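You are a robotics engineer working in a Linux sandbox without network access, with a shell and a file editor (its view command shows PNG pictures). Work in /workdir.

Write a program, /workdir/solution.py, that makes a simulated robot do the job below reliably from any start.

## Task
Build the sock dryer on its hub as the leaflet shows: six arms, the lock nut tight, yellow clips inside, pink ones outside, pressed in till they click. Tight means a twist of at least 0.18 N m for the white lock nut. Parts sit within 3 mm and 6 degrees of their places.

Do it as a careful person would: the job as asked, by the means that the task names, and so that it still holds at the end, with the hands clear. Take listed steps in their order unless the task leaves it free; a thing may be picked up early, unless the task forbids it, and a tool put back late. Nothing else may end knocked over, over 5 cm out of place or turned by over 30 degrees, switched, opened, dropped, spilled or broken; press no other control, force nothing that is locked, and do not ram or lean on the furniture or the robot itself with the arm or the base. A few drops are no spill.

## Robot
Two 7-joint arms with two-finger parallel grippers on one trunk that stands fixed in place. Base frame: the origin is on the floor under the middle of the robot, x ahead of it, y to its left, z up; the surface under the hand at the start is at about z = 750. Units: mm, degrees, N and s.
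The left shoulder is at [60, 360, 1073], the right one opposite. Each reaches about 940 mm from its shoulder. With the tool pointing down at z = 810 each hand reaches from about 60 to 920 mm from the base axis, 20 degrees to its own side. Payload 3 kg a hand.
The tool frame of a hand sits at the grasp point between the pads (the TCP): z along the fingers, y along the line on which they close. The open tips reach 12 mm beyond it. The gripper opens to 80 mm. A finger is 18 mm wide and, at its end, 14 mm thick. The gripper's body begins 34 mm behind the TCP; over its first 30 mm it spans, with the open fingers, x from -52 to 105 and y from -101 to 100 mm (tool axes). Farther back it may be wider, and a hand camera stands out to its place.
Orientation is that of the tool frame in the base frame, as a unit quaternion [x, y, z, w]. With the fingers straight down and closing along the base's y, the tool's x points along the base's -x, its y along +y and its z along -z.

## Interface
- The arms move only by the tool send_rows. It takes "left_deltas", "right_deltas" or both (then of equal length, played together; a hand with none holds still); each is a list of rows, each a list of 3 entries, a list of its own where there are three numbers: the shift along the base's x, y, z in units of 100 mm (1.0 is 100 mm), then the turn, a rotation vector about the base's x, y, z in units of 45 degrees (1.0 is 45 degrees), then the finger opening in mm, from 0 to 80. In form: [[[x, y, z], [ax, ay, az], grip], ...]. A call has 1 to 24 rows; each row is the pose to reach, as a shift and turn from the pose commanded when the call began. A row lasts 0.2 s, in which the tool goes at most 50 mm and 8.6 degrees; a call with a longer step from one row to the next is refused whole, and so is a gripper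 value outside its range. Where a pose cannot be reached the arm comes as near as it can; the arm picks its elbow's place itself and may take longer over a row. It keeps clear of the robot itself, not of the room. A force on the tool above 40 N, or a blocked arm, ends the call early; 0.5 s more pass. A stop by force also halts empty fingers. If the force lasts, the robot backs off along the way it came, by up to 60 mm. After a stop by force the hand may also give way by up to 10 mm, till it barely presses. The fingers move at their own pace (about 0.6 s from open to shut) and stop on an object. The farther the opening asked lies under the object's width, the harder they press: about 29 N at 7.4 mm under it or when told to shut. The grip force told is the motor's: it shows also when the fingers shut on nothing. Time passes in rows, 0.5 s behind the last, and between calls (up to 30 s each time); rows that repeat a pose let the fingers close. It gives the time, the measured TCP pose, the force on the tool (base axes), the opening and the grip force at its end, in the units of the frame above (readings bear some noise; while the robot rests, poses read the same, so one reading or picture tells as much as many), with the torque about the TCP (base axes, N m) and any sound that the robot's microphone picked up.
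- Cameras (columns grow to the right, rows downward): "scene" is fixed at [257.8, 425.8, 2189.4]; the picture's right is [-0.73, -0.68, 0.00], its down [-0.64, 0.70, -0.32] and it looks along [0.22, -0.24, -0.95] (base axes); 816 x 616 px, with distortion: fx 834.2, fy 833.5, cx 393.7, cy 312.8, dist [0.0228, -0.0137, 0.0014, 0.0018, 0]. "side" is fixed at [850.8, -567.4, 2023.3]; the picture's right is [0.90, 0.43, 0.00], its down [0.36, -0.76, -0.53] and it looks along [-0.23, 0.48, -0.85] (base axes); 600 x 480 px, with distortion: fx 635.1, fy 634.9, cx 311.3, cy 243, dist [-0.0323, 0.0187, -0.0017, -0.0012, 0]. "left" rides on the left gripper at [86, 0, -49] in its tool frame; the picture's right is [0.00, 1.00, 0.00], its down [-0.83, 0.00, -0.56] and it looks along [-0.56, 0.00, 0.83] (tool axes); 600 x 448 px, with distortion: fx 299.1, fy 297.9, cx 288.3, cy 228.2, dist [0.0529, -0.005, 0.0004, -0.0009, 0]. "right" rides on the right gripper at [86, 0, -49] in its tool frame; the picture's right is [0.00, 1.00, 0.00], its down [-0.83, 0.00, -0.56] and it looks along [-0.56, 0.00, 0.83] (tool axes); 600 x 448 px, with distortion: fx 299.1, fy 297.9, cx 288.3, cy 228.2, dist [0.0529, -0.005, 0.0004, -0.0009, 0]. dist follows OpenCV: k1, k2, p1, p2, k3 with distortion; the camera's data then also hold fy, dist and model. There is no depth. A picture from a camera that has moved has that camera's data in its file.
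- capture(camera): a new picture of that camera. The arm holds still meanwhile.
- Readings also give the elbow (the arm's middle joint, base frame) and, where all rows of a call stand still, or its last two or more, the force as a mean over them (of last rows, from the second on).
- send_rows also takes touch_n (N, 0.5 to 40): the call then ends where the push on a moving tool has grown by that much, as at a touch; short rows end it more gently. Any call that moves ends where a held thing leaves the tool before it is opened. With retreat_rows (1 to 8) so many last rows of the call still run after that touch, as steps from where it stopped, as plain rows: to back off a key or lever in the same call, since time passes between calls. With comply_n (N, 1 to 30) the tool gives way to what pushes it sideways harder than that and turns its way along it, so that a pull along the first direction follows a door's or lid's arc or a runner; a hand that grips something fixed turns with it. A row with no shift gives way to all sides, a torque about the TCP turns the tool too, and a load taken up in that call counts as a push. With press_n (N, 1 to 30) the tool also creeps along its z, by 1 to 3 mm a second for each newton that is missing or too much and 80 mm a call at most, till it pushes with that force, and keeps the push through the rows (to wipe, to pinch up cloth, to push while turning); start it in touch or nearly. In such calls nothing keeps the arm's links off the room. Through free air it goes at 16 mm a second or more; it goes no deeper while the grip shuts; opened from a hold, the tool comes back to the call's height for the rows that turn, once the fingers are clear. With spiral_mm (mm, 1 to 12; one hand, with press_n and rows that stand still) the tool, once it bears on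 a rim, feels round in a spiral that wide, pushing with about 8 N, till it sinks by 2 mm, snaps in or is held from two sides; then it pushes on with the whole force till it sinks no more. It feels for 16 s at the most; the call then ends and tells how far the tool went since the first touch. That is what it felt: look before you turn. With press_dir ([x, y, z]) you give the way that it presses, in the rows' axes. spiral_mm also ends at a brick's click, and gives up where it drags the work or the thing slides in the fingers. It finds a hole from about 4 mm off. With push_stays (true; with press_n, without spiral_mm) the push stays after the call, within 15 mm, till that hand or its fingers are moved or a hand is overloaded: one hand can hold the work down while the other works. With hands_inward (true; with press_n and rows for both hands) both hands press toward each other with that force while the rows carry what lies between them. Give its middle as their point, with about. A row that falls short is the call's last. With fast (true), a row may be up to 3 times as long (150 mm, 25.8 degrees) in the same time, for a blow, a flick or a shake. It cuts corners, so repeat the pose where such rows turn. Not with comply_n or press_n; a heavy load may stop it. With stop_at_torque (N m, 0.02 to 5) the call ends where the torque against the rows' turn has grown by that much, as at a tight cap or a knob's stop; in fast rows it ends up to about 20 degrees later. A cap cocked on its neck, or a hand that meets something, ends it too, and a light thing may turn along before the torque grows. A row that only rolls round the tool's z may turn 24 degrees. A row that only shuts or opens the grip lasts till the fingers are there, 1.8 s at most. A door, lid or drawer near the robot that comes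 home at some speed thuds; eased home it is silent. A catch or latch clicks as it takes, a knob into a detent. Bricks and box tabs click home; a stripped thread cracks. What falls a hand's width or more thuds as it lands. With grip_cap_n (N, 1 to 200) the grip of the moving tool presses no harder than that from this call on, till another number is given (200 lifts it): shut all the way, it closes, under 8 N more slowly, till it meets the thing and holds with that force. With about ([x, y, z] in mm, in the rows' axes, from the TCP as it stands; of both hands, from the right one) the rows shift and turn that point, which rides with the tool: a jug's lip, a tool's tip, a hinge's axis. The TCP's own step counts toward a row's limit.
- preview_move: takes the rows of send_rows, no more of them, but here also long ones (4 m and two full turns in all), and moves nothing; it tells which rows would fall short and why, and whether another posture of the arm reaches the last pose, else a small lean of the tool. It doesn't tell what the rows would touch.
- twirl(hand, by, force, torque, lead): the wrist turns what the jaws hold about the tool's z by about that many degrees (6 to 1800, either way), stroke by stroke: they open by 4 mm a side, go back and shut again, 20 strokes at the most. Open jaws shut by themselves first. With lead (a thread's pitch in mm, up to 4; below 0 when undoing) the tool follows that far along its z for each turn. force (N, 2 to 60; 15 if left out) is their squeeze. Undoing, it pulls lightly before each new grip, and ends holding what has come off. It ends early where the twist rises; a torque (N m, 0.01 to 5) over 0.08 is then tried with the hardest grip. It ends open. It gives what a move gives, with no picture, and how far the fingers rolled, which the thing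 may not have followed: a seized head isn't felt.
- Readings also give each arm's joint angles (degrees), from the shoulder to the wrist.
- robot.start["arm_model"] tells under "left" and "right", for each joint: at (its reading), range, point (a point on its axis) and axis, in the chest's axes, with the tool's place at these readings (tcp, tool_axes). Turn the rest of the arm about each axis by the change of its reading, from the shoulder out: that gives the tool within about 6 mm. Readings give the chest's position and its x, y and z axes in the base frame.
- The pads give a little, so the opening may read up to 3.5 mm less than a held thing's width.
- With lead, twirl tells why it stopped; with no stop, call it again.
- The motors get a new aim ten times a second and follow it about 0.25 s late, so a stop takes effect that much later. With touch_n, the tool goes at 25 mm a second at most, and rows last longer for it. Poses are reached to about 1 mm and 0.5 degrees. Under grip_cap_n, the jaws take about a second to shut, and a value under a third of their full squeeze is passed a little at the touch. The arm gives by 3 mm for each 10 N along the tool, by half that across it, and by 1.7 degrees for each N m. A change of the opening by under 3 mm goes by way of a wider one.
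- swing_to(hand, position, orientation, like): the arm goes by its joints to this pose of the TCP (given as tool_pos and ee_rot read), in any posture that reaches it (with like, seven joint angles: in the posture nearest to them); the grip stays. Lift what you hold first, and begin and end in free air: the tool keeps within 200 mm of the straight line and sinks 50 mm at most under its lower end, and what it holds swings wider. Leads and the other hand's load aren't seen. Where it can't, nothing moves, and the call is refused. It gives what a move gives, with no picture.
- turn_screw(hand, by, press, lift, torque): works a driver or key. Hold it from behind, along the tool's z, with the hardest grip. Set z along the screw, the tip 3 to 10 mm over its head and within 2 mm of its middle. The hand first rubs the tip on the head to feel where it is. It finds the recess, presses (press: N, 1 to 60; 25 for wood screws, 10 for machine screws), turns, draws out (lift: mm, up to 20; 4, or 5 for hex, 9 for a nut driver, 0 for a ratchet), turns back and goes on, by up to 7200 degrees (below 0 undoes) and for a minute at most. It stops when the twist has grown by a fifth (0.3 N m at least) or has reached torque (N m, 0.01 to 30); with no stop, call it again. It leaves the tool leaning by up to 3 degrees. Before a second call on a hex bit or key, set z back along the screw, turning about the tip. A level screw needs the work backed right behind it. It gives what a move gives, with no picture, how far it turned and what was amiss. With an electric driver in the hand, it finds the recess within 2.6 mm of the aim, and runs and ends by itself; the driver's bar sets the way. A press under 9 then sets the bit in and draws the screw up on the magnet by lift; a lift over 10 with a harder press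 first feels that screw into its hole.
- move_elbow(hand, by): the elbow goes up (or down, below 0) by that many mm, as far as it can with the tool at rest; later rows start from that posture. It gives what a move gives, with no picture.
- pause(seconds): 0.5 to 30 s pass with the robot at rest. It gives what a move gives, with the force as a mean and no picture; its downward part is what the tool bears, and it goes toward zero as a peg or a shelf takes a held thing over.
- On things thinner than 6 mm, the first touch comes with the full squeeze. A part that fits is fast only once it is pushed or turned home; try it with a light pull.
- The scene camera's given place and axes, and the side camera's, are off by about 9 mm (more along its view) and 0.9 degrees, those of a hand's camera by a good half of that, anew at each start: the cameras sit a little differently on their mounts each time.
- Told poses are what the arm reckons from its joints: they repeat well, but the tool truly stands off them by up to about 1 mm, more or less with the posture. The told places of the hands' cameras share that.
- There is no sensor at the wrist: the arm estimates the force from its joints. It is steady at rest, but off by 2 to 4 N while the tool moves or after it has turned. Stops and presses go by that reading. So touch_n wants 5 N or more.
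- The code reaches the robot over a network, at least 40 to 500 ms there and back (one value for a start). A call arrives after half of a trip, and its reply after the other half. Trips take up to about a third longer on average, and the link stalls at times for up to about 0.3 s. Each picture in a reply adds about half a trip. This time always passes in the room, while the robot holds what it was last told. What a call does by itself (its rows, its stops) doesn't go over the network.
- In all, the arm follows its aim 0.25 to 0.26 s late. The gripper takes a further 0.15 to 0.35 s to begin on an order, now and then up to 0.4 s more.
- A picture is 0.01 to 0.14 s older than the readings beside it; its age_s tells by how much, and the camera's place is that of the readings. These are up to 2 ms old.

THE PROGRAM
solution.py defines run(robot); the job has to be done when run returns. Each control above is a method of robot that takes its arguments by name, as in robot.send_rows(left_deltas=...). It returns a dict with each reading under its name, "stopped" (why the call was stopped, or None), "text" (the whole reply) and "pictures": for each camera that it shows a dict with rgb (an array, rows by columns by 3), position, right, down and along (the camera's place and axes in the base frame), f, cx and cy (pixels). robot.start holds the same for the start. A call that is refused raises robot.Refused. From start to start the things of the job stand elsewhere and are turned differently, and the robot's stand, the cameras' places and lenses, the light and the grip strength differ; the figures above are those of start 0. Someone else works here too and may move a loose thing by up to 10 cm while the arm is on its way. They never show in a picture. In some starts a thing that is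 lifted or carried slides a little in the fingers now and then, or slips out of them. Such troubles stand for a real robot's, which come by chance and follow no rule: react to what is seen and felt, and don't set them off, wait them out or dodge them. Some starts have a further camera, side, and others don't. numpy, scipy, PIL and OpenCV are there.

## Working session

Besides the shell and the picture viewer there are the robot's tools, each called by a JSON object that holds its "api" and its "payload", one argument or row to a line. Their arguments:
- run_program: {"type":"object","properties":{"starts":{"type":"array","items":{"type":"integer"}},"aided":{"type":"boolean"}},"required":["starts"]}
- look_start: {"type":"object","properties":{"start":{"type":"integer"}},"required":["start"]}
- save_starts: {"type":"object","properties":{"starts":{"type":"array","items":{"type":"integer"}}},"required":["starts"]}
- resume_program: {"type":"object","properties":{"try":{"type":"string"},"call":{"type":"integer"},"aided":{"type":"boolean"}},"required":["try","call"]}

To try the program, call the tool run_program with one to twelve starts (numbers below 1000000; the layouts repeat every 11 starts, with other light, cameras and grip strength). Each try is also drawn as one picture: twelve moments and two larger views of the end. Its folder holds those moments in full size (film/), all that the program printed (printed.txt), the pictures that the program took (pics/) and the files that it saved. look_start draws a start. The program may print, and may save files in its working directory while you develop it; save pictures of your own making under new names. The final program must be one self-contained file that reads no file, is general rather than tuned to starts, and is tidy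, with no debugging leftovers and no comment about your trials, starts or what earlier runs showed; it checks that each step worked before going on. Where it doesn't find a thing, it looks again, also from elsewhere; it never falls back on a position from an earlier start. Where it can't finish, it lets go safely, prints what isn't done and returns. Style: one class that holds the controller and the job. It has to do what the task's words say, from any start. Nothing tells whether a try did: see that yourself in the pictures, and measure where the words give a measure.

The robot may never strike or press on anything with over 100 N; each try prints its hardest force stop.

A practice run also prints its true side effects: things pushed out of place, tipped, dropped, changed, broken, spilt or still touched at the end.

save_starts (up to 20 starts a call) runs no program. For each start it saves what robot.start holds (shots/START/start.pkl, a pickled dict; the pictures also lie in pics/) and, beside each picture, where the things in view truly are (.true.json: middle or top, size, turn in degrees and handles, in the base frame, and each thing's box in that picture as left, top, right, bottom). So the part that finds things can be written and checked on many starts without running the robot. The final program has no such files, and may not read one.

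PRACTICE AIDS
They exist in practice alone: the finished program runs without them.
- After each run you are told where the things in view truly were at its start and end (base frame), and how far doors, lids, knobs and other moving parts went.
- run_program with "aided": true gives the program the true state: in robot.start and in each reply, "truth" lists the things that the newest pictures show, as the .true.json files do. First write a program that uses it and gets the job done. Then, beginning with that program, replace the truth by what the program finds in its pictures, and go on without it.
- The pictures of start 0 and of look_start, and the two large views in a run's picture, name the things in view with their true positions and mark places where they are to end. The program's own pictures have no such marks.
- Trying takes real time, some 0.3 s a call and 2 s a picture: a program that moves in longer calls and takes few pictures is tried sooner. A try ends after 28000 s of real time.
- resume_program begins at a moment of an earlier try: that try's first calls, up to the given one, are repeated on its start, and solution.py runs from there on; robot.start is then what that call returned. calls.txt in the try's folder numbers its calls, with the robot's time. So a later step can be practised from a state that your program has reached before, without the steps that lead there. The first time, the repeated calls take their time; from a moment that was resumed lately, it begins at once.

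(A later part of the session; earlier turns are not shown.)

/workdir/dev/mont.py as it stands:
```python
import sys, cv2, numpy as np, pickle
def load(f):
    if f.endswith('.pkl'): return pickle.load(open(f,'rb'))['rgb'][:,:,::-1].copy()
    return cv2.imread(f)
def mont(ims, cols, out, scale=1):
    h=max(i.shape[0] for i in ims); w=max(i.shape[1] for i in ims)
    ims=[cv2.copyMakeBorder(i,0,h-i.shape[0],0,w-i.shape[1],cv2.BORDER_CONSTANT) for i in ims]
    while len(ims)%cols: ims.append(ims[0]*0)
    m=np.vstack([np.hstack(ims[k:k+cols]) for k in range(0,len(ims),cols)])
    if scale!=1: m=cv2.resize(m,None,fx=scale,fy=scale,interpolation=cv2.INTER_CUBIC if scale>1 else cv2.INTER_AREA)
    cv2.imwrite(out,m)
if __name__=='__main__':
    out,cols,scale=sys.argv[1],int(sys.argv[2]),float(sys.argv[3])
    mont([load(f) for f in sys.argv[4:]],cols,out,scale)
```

View /workdir/v/a.png

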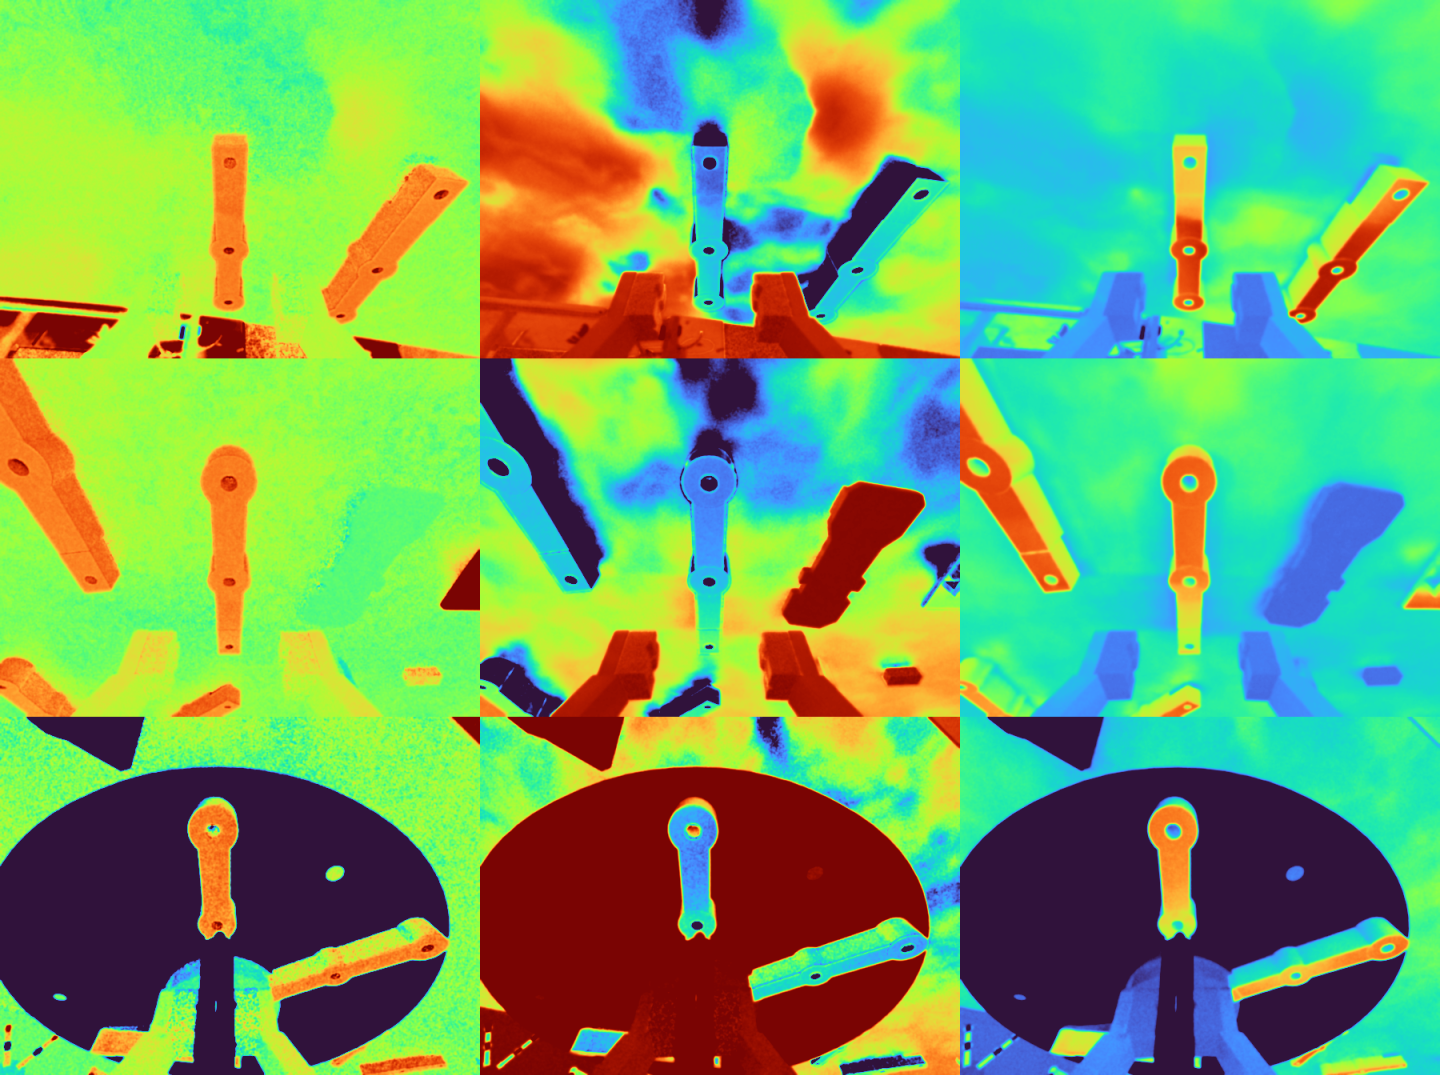

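```bash
cd /workdir; mkdir -p src; cat > src/a_geom.py <<'EOF'
"""Builds the sock dryer on its hub: six arms, the lock nut, six yellow clips, six pink clips.

Lengths are in mm and angles in degrees. A pose is a 4 x 4 matrix in the base frame. Every part is a
union of convex solids, which serves both to fit it to pictures and to keep the hands clear of it.
"""
from itertools import product
from types import SimpleNamespace

import cv2
import numpy as np
from scipy.optimize import least_squares
from scipy.spatial import ConvexHull
from scipy.spatial.transform import Rotation


# ---------------------------------------------------------------- poses

def shift(x=0.0, y=0.0, z=0.0):
    pose = np.eye(4)
    pose[:3, 3] = x, y, z
    return pose


def turn(axis, angle):
    i, j = {"x": (1, 2), "y": (2, 0), "z": (0, 1)}[axis]
    pose = np.eye(4)
    pose[i, i] = pose[j, j] = np.cos(np.radians(angle))
    pose[j, i] = np.sin(np.radians(angle))
    pose[i, j] = -pose[j, i]
    return pose


def from_vector(vector):
    """The pose of a shift and a rotation vector."""
    pose = shift(*vector[:3])
    pose[:3, :3] = cv2.Rodrigues(np.radians(np.asarray(vector[3:], float)))[0]
    return pose


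def to_vector(pose):
    return np.r_[pose[:3, 3], Rotation.from_matrix(pose[:3, :3]).as_rotvec(degrees=True)]


def inverse(pose):
    return np.linalg.inv(pose)


def apply(pose, points):
    return np.asarray(points, float) @ pose[:3, :3].T + pose[:3, 3]


def unit(vectors):
    return vectors / np.maximum(np.linalg.norm(vectors, axis=-1, keepdims=True), 1e-9)


def wrap(angle, period=360.0):
    return (angle + period / 2) % period - period / 2


def bearing(vector):
    return float(np.degrees(np.arctan2(vector[1], vector[0])))


def angle_between(a, b):
    return float(np.degrees(np.arccos(np.clip(unit(np.asarray(a, float)) @ unit(np.asarray(b, float)), -1, 1))))


def gap(a, b):
    """Distance and angle between two poses."""
    vector = to_vector(inverse(a) @ b)
    return np.linalg.norm(vector[:3]), np.linalg.norm(vector[3:])


# ---------------------------------------------------------------- shapes

def ring(radius, z, x=0.0, sides=24):
    angles = 2 * np.pi * (np.arange(sides) + 0.5) / sides
    radius *= 3 / (1 + 2 * np.cos(np.pi / sides))
    return np.c_[x + radius * np.cos(angles), radius * np.sin(angles), np.full(sides, z)]


def drum(radius, low, high, x=0.0, sides=24):
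    return np.vstack([ring(radius, low, x, sides), ring(radius, high, x, sides)])


def box(xs, ys, zs):
    return np.array(list(product(xs, ys, zs)), float)


def make_shape(solids, rims=(), spacing=2.0):
    """Face planes and edge samples of convex solids. rims: (ring, side it is seen from) of holes."""
    planes, edges = [], []
    for number, corners in enumerate(solids):
        hull = ConvexHull(corners)
        planes.append(np.unique(hull.equations.round(6), axis=0))
        for face, (triangle, others) in enumerate(zip(hull.simplices, hull.neighbors)):
            for k, other in enumerate(others):
                normals = hull.equations[[face, other], :3]
                if other > face and normals[0] @ normals[1] < 0.9999:
                    edges.append((*corners[np.delete(triangle, k)], *normals, number))
    for points, side in rims:
        edges += [(a, b, [0, 0, side], [0, 0, side], -1) for a, b in zip(points, np.roll(points, 1, 0))]
    rows = []
    for a, b, first, second, number in edges:
        count = max(1, round(np.linalg.norm(b - a) / spacing))
        rows += [np.r_[a + (b - a) * (k + 0.5) / count, unit(b - a), first, second, number] for k in range(count)]
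    rows = np.array(rows)
    for number, faces in enumerate(planes):
        buried = (rows[:, :3] @ faces[:, :3].T + faces[:, 3]).max(1) < 0.45
        rows = rows[~buried | (rows[:, 12] == number) | (rows[:, 12] < 0)]
    is_rim = rows[:, 12] < 0
    return SimpleNamespace(solids=solids, planes=planes, corners=np.vstack(solids), points=rows[:, :3],
                           along=rows[:, 3:6], first=rows[:, 6:9], second=rows[:, 9:12], is_rim=is_rim,
                           sharp=is_rim | ((rows[:, 6:9] * rows[:, 9:12]).sum(1) < 0.8))


def blocked(shape, eye, points, reach):
    """Whether the shape lies on the sight lines to the points, within reach times their length."""
    hit = np.zeros(len(points), bool)
    for faces in shape.planes:
        slope = (points - eye) @ faces[:, :3].T
        slope[np.abs(slope) < 1e-9] = 1e-9
        cut = -(faces[:, :3] @ eye + faces[:, 3]) / slope
        enter, leave = np.where(slope < 0, cut, 0).max(1), np.where(slope > 0, cut, np.inf).min(1)
        hit |= enter < np.minimum(leave, reach)
    return hit


def visible_edges(shape, eye):
    """The edge samples seen from eye (shape frame), and which of them lie on the outline."""
    sight = unit(eye - shape.points)
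    first, second = (shape.first * sight).sum(1) > 0, (shape.second * sight).sum(1) > 0
    index = np.flatnonzero((first != second) | (first & second & shape.sharp))
    lifted = shape.points[index] + 0.3 * unit(shape.first[index] + shape.second[index])
    seen = ~blocked(shape, eye, lifted, 1.0)
    return index[seen], ~blocked(shape, eye, lifted[seen], np.inf)

EOF
cat > src/c_vision.py <<'EOF'

# ---------------------------------------------------------------- pictures

def make_shot(picture, mount=None):
    """A picture with its camera. mount corrects the told pose of the camera."""
    told = shift(*picture["position"])
    left, _, right = np.linalg.svd(np.array([picture["right"], picture["down"], picture["along"]], float).T)
    told[:3, :3] = left @ right
    rgb = cv2.GaussianBlur(np.asarray(picture["rgb"], np.float32), (0, 0), 0.7)
    return SimpleNamespace(told=told, pose=told if mount is None else told @ mount, rgb=rgb, masks={},
                           focal=np.array([picture["f"], picture.get("fy", picture["f"])], float),
                           centre=np.array([picture["cx"], picture["cy"]], float),
                           dist=np.r_[picture.get("dist", []), np.zeros(5)][:5],
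                           hidden=np.zeros(rgb.shape[:2], np.uint8))


def project(shot, points):
    local = (np.asarray(points, float) - shot.pose[:3, 3]) @ shot.pose[:3, :3]
    depth = np.maximum(local[..., 2], 1e-3)
    x, y = np.clip(local[..., 0] / depth, -2, 2), np.clip(local[..., 1] / depth, -2, 2)
    k1, k2, p1, p2, k3 = shot.dist
    r = np.minimum(x * x + y * y, 2.5)
    gain = 1 + r * (k1 + r * (k2 + r * k3))
    bent = [x * gain + 2 * p1 * x * y + p2 * (r + 2 * x * x), y * gain + p1 * (r + 2 * y * y) + 2 * p2 * x * y]
    return np.stack(bent, -1) * shot.focal + shot.centre


def sample(image, pixels, outside=0):
    """The image at a list or a grid of pixels."""
    grid = np.asarray(pixels, np.float32)
    if grid.ndim == 2:
        return sample(image, grid[None], outside)[0] if len(grid) else np.zeros((0,) + image.shape[2:])
    return cv2.remap(image, grid, None, cv2.INTER_LINEAR, borderValue=outside)


def silhouette(shot, shape, pose, grow=0):
    mask = np.zeros(shot.hidden.shape, np.uint8)
    for corners in shape.solids:
        points = apply(pose, corners)
        ahead = (points - shot.pose[:3, 3]) @ shot.pose[:3, 2] > 5
        if ahead.sum() > 2:
            hull = cv2.convexHull((project(shot, points[ahead]) * 8).astype(np.int32))
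            cv2.fillConvexPoly(mask, hull, 1, shift=3)
    return cv2.dilate(mask, np.ones((2 * grow + 1,) * 2, np.uint8)) if grow else mask


def match_edges(shot, shape, pose, reach, colour=None, hidden=None):
    """Looks across each visible edge for its place in the picture, up to reach pixels away.

    With a colour it takes only the outline and looks for the end of that colour's mask."""
    index, outline = visible_edges(shape, apply(inverse(pose), shot.pose[:3, 3]))
    if colour:
        index = index[outline]
    points = apply(pose, shape.points[index])
    pixels = project(shot, points)
    covered = shot.hidden if hidden is None else shot.hidden | hidden
    keep = (sample(covered, pixels, 1) == 0) & np.all((pixels > 6) & (pixels < np.array(covered.shape[::-1]) - 7), 1)
    index, points, pixels = index[keep], points[keep], pixels[keep]
    along = unit(project(shot, points + 0.2 * shape.along[index] @ pose[:3, :3].T) - pixels)
    across = along[:, ::-1] * [1, -1]
    outward = project(shot, points + 0.2 * (shape.first + shape.second)[index] @ pose[:3, :3].T) - pixels
    across[(across * outward).sum(1) < 0] *= -1
    found = SimpleNamespace(shot=shot, points=shape.points[index], across=across, pixels=pixels,
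                            weight=np.zeros(len(index)), offset=np.zeros(len(index)), is_rim=shape.is_rim[index])
    if not len(index):
        return found
    steps = np.arange(-reach - 1.5, reach + 1.6, 0.5)
    grid = pixels[:, None] + steps[None, :, None] * across[:, None]
    image = shot.masks[colour] if colour else shot.rgb
    profile = sum(sample(image, grid + side * along[:, None]) for side in (-0.8, 0.8)) / 2
    slope = profile[:, :-2] - profile[:, 2:]
    slope = (slope[:, :-2] + 2 * slope[:, 1:-1] + slope[:, 2:]) / 4
    strength = np.maximum(slope, 0) * 60 if colour else np.linalg.norm(slope, axis=2)
    before, middle, after = strength[:, :-2], strength[:, 1:-1], strength[:, 2:]
    steps = steps[3:-3]
    merit = np.where((middle >= before) & (middle > after) & (middle > 3.5),
                     np.sqrt(middle) * np.exp(-0.5 * (steps / reach) ** 2), 0)
    at = np.arange(len(index)), merit.argmax(1)
    bend = np.minimum(before[at] - 2 * middle[at] + after[at], -1e-6)
    found.offset = steps[at[1]] + np.clip(0.25 * (before[at] - after[at]) / bend, -0.25, 0.25)
    found.pixels = pixels + found.offset[:, None] * across
    found.weight = np.where(merit[at] > 0, np.minimum(middle[at] / 15, 1), 0)
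    return found


def misfit(found, pose):
    return ((project(found.shot, apply(pose, found.points)) - found.pixels) * found.across).sum(1)

EOF
cat > dev/geo1.py <<'EOF'
import pickle,sys; sys.path.insert(0,'dev')
exec(open('src/a_geom.py').read()); exec(open('src/c_vision.py').read())
from mont import mont
np.set_printoptions(suppress=True,linewidth=200,precision=2)
def ld(f,m=None):
    p=pickle.load(open(f+'.pkl','rb')); s=make_shot(p,m); s.raw=p['rgb']; s.tool=shift(*p['tcp']); s.tool[:3,:3]=Rotation.from_quat(p['quat']).as_matrix()
    return s
def overlay(shot,items,k=3,crop=None):
    im=cv2.resize(shot.raw[:,:,::-1].copy(),None,fx=k,fy=k,interpolation=cv2.INTER_CUBIC); al=[]
    for shape,pose in items:
        i,o=visible_edges(shape,apply(inverse(pose),shot.pose[:3,3])); uv=(project(shot,apply(pose,shape.points[i]))+.5)*k-.5; al.append(uv)
        for p in uv: cv2.circle(im,(int(p[0]*8),int(p[1]*8)),7,(0,0,255),-1,cv2.LINE_AA,3)
    if crop:
        c=(al[0].min(0)+al[0].max(0))/2; x=int(np.clip(c[0]-crop[0]/2,0,im.shape[1]-crop[0])); y=int(np.clip(c[1]-crop[1]/2,0,im.shape[0]-crop[1])); im=im[y:y+crop[1],x:x+crop[0]]
    return im
def bind(shape,pts,rims=()):
    # express sample points as mixes of two corners
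    groups=list(shape.solids)+[r for r,_ in rims]; out=[]; base=0; best=np.full(len(pts),1e9); I=np.zeros((len(pts),2),int); T=np.zeros(len(pts))
    for g in groups:
        i,j=np.triu_indices(len(g),1)
        if len(g)>100: k=(j-i==1)|(j-i==len(g)//2)|(j-i==len(g)//2-1); i,j=i[k],j[k]
        d=g[j]-g[i]; t=np.clip(((pts[:,None]-g[i])*d).sum(2)/(d*d).sum(1),0,1); e=np.linalg.norm(g[i]+t[...,None]*d-pts[:,None],axis=2); k=e.argmin(1); r=np.arange(len(pts)); b=e[r,k]<best
        best[b]=e[r,k][b]; I[b]=np.c_[i[k],j[k]][b]+base; T[b]=t[r,k][b]; base+=len(g)
    return I,T
def verts(sr): return np.vstack(list(sr[0])+[r for r,_ in sr[1]])
def hub(g):
    tip,half,out,corner,top,pr,pz,sz,sr,dr,floor,br,ptip,cham,sR=g
    def side(h,r): return (r*np.cos(np.pi/6)+h*.5, r*.5-h*np.cos(np.pi/6))
    def inner(h,x): return (x,(x*.5-h)/np.cos(np.pi/6))
    w=[(x,s*y,z) for h,t,z in [(half,tip,top),(7.3,tip-1.7,top-cham),(7.3,tip-1.7,floor)] for x,y in (inner(h,t),side(h,corner),(out,8)) for s in(1,-1)]
    S=[drum(dr,-12,0,sides=96),drum(br,0,floor,sides=48),np.vstack([drum(sR,floor,sz-1.5),ring(sr,sz)])]
    S+=[apply(turn('z',30+60*k),w) for k in range(6)]
    return S,[(apply(turn('z',60*k),ring(ptip,pz,pr,10)),1) for k in range(6)]
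if __name__=='__main__':
  for mode in ('cam','tool'):
    g0=np.array([21.2,9,43.6,42.8,14,29.2,12.8,31.5,6.2,157,4,44,1.4,2,7]); g=g0.copy()
    Rs=[ld('runs/004_start3/hub%d'%k) for k in range(8)]; Ls=[ld('runs/005_start3/hub%d'%k) for k in range(6)]
    nom=from_vector([86,0,-48.6,-26.8,-26.8,87.08])
    for s in Rs+Ls:
        s.hidden[325:,:175]=1; s.hidden[325:,375:]=1
        if mode=='tool': s.told=s.tool@nom
    x=np.r_[669.9,-99.3,828,0,0,30, 3.5,-3.3,2.9,-.64,.95,.26, 670.3,-99.7,828,0,0,30,np.zeros(6)]
    for it,reach in enumerate([14,10,6,4,3,2.5,2,2]):
        sr=hub(g); sh=make_shape(*sr); F=[]
        for o,ss in ((0,Rs),(12,Ls)):
            for s in ss:
                s.pose=s.told@from_vector(x[o+6:o+12]); f=match_edges(s,sh,from_vector(x[o:o+6]),reach if o else min(reach,3)); f.o=o; f.b=bind(sh,f.points,sr[1]); F.append(f)
        def res(y,split=False):
            V=verts(hub(y[24:])); r=[]
            for f in F:
                I,T=f.b; f.points=V[I[:,0]]*(1-T[:,None])+V[I[:,1]]*T[:,None]; f.shot.pose=f.shot.told@from_vector(y[f.o+6:f.o+12]); r.append(misfit(f,from_vector(y[f.o:f.o+6]))*f.weight)
            return r if split else np.concatenate(r+[(y[24:]-g0)*(.3 if it>3 else 30)])
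        y=least_squares(res,np.r_[x,g],loss='soft_l1' if it<4 else 'cauchy',f_scale=.5,max_nfev=15).x
        x=y[:24]; g=y[24:] if it>3 else g
    print(mode,x.reshape(4,6),g,np.array([np.median(abs(r[f.weight>.9])) for r,f in zip(res(y,True),F)]))
    pickle.dump((x,g),open('dev/geo1_%s.pk'%mode,'wb'))
    if mode=='cam': mont([overlay(f.shot,[(make_shape(sr[0][1:],sr[1]),from_vector(x[f.o:f.o+6]))],3,(560,500)) for f in [F[0],F[4],F[8]]],3,'v/a.png')
  for s in Ls: p=make_shot(pickle.load(open('runs/005_start3/hub%d.pkl'%Ls.index(s),'rb'))) if 0 else None
EOF
time python3 dev/geo1.py
```

```text
cam [[ 669.81  -99.26  828.18    0.13   -0.2    29.88]
 [   4.1    -2.83    3.64   -0.47    0.78    0.38]
 [ 670.28 -101.06  827.56   -0.01   -0.05   30.03]
 [   0.84   -2.69    3.52   -0.21   -0.07   -0.29]] [ 21.12   8.8   42.96  42.82  14.92  28.98  12.96  31.76   5.45 157.13   3.85  44.04   1.45   3.78   6.75] [0.21 0.28 0.2  0.2  0.17 0.27 0.59 0.24 0.14 0.3  0.14 0.21 0.21 0.22]
tool [[ 670.67 -100.09  829.19    0.1    -0.21   30.02]
 [   3.9    -2.33    3.73   -0.45    0.9     0.24]
 [ 670.14 -100.21  828.74   -0.06    0.05   30.34]
 [   0.41   -2.16    3.28   -0.18    0.1    -0.58]] [ 21.06   8.76  42.79  42.64  14.86  28.87  12.92  31.68   5.46 156.54   3.85  43.87   1.45   3.28   6.71] [0.15 0.36 0.2  0.2  0.3  0.64 1.21 0.33 0.32 0.21 0.19 0.22 0.18 0.24]
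real	3m43.431s
user	3m9.574s
sys	0m42.949s
```

View /workdir/v/a.png

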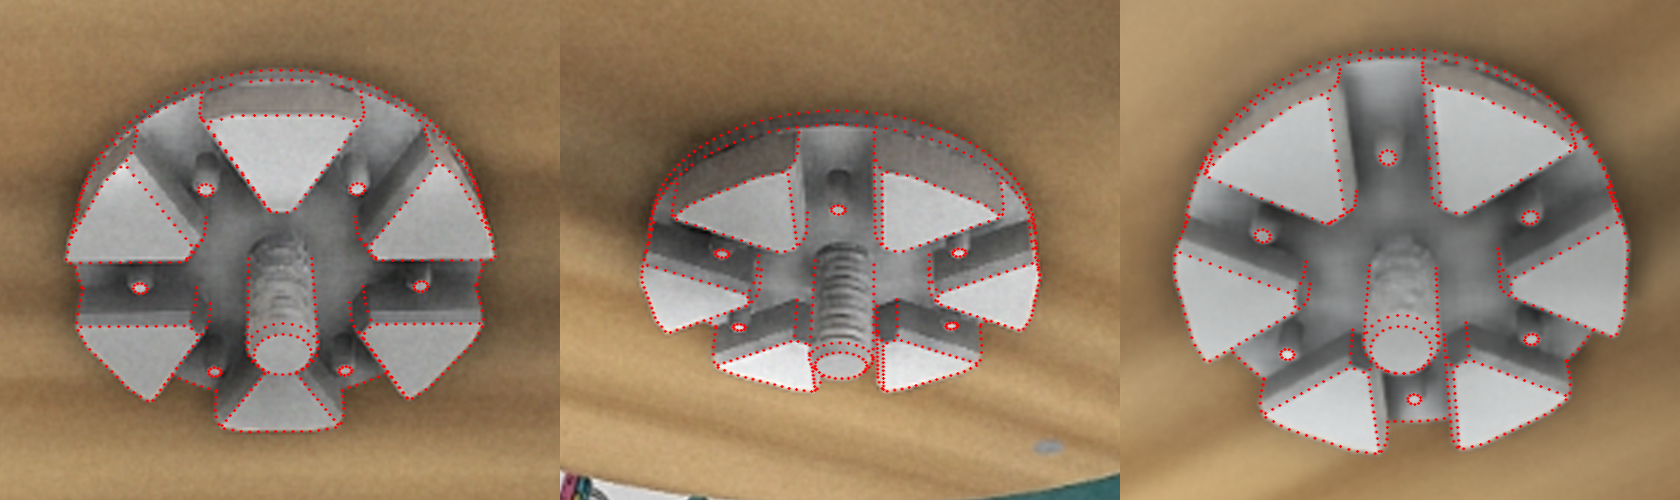

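```bash
cd /workdir; cat > dev/t1.py <<'EOF'
__name__='x'; exec(open('dev/geo1.py').read())
nom=from_vector([86,0,-48.6,-26.8,-26.8,87.08])
import glob
for f in ['runs/004_start3/hub%d'%k for k in range(8)]+['runs/005_start3/hub%d'%k for k in range(6)]+['runs/005_start3/arm0_%d'%k for k in range(5)]:
    s=ld(f); n=s.tool@nom
    print(f[-14:],s.told[:3,3]-n[:3,3],Rotation.from_matrix(s.told[:3,:3]@n[:3,:3].T).as_rotvec(degrees=True))
A=[]
for i in range(31):
    d=pickle.load(open(f'shots/{i}/start.pkl','rb'))
    for h in('left','right'):
        s=make_shot(d['pictures'][h]); m=d['arm_model'][h]; T=shift(*d[h+'_tool_pos']); T[:3,:3]=np.array(d['chest axes']).T@np.array(m['tool_axes']).T
        A.append(np.r_[to_vector(inverse(T)@s.told),np.array(d['chest axes']).T@m['tcp']+d['chest position']-T[:3,3]])
print(np.mean(A,0),np.std(A,0))
EOF
python3 dev/t1.py
```

```text
04_start3/hub0 [-1.1   0.82 -0.43] [0.05 0.   0.05]
04_start3/hub1 [-0.68  0.75 -0.23] [ 0.06 -0.03  0.  ]
04_start3/hub2 [-0.66  1.06 -0.48] [0.05 0.07 0.05]
04_start3/hub3 [-1.05  1.05 -0.01] [-0.05 -0.    0.01]
04_start3/hub4 [-1.25  1.53 -0.29] [-0.03 -0.05 -0.01]
04_start3/hub5 [-0.87  0.92 -0.43] [0.05 0.08 0.02]
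04_start3/hub6 [-1.06  0.85 -0.27] [0.1  0.03 0.08]
04_start3/hub7 [-1.11  0.36 -0.28] [ 0.02 -0.08 -0.  ]
05_start3/hub0 [ 0.15 -0.62 -0.2 ] [0.03 0.03 0.08]
05_start3/hub1 [ 0.25 -1.23 -0.15] [ 0.13 -0.04 -0.04]
05_start3/hub2 [ 0.05 -1.03 -0.12] [-0.04  0.02  0.05]
05_start3/hub3 [-0.15 -0.89 -0.  ] [ 0.12 -0.08  0.02]
05_start3/hub4 [-0.28 -0.9   0.05] [ 0.01 -0.01  0.03]
05_start3/hub5 [-0.09 -0.67 -0.31] [ 0.   -0.08 -0.01]
_start3/arm0_0 [ 0.35 -0.85  0.02] [ 0.01  0.02 -0.05]
_start3/arm0_1 [ 0.05 -0.65 -0.08] [ 0.01  0.02 -0.04]
_start3/arm0_2 [-0.14 -0.95 -0.13] [-0.01  0.01  0.1 ]
_start3/arm0_3 [-0.33 -0.8  -0.17] [ 0.08 -0.08  0.08]
_start3/arm0_4 [ 0.07 -0.8   0.03] [0.06 0.01 0.05]
[ 86.06   0.04 -48.41 -26.78 -26.8   87.07   0.03   0.01   0.02] [0.76 0.73 0.26 0.05 0.06 0.05 0.16 0.15 0.14]
```

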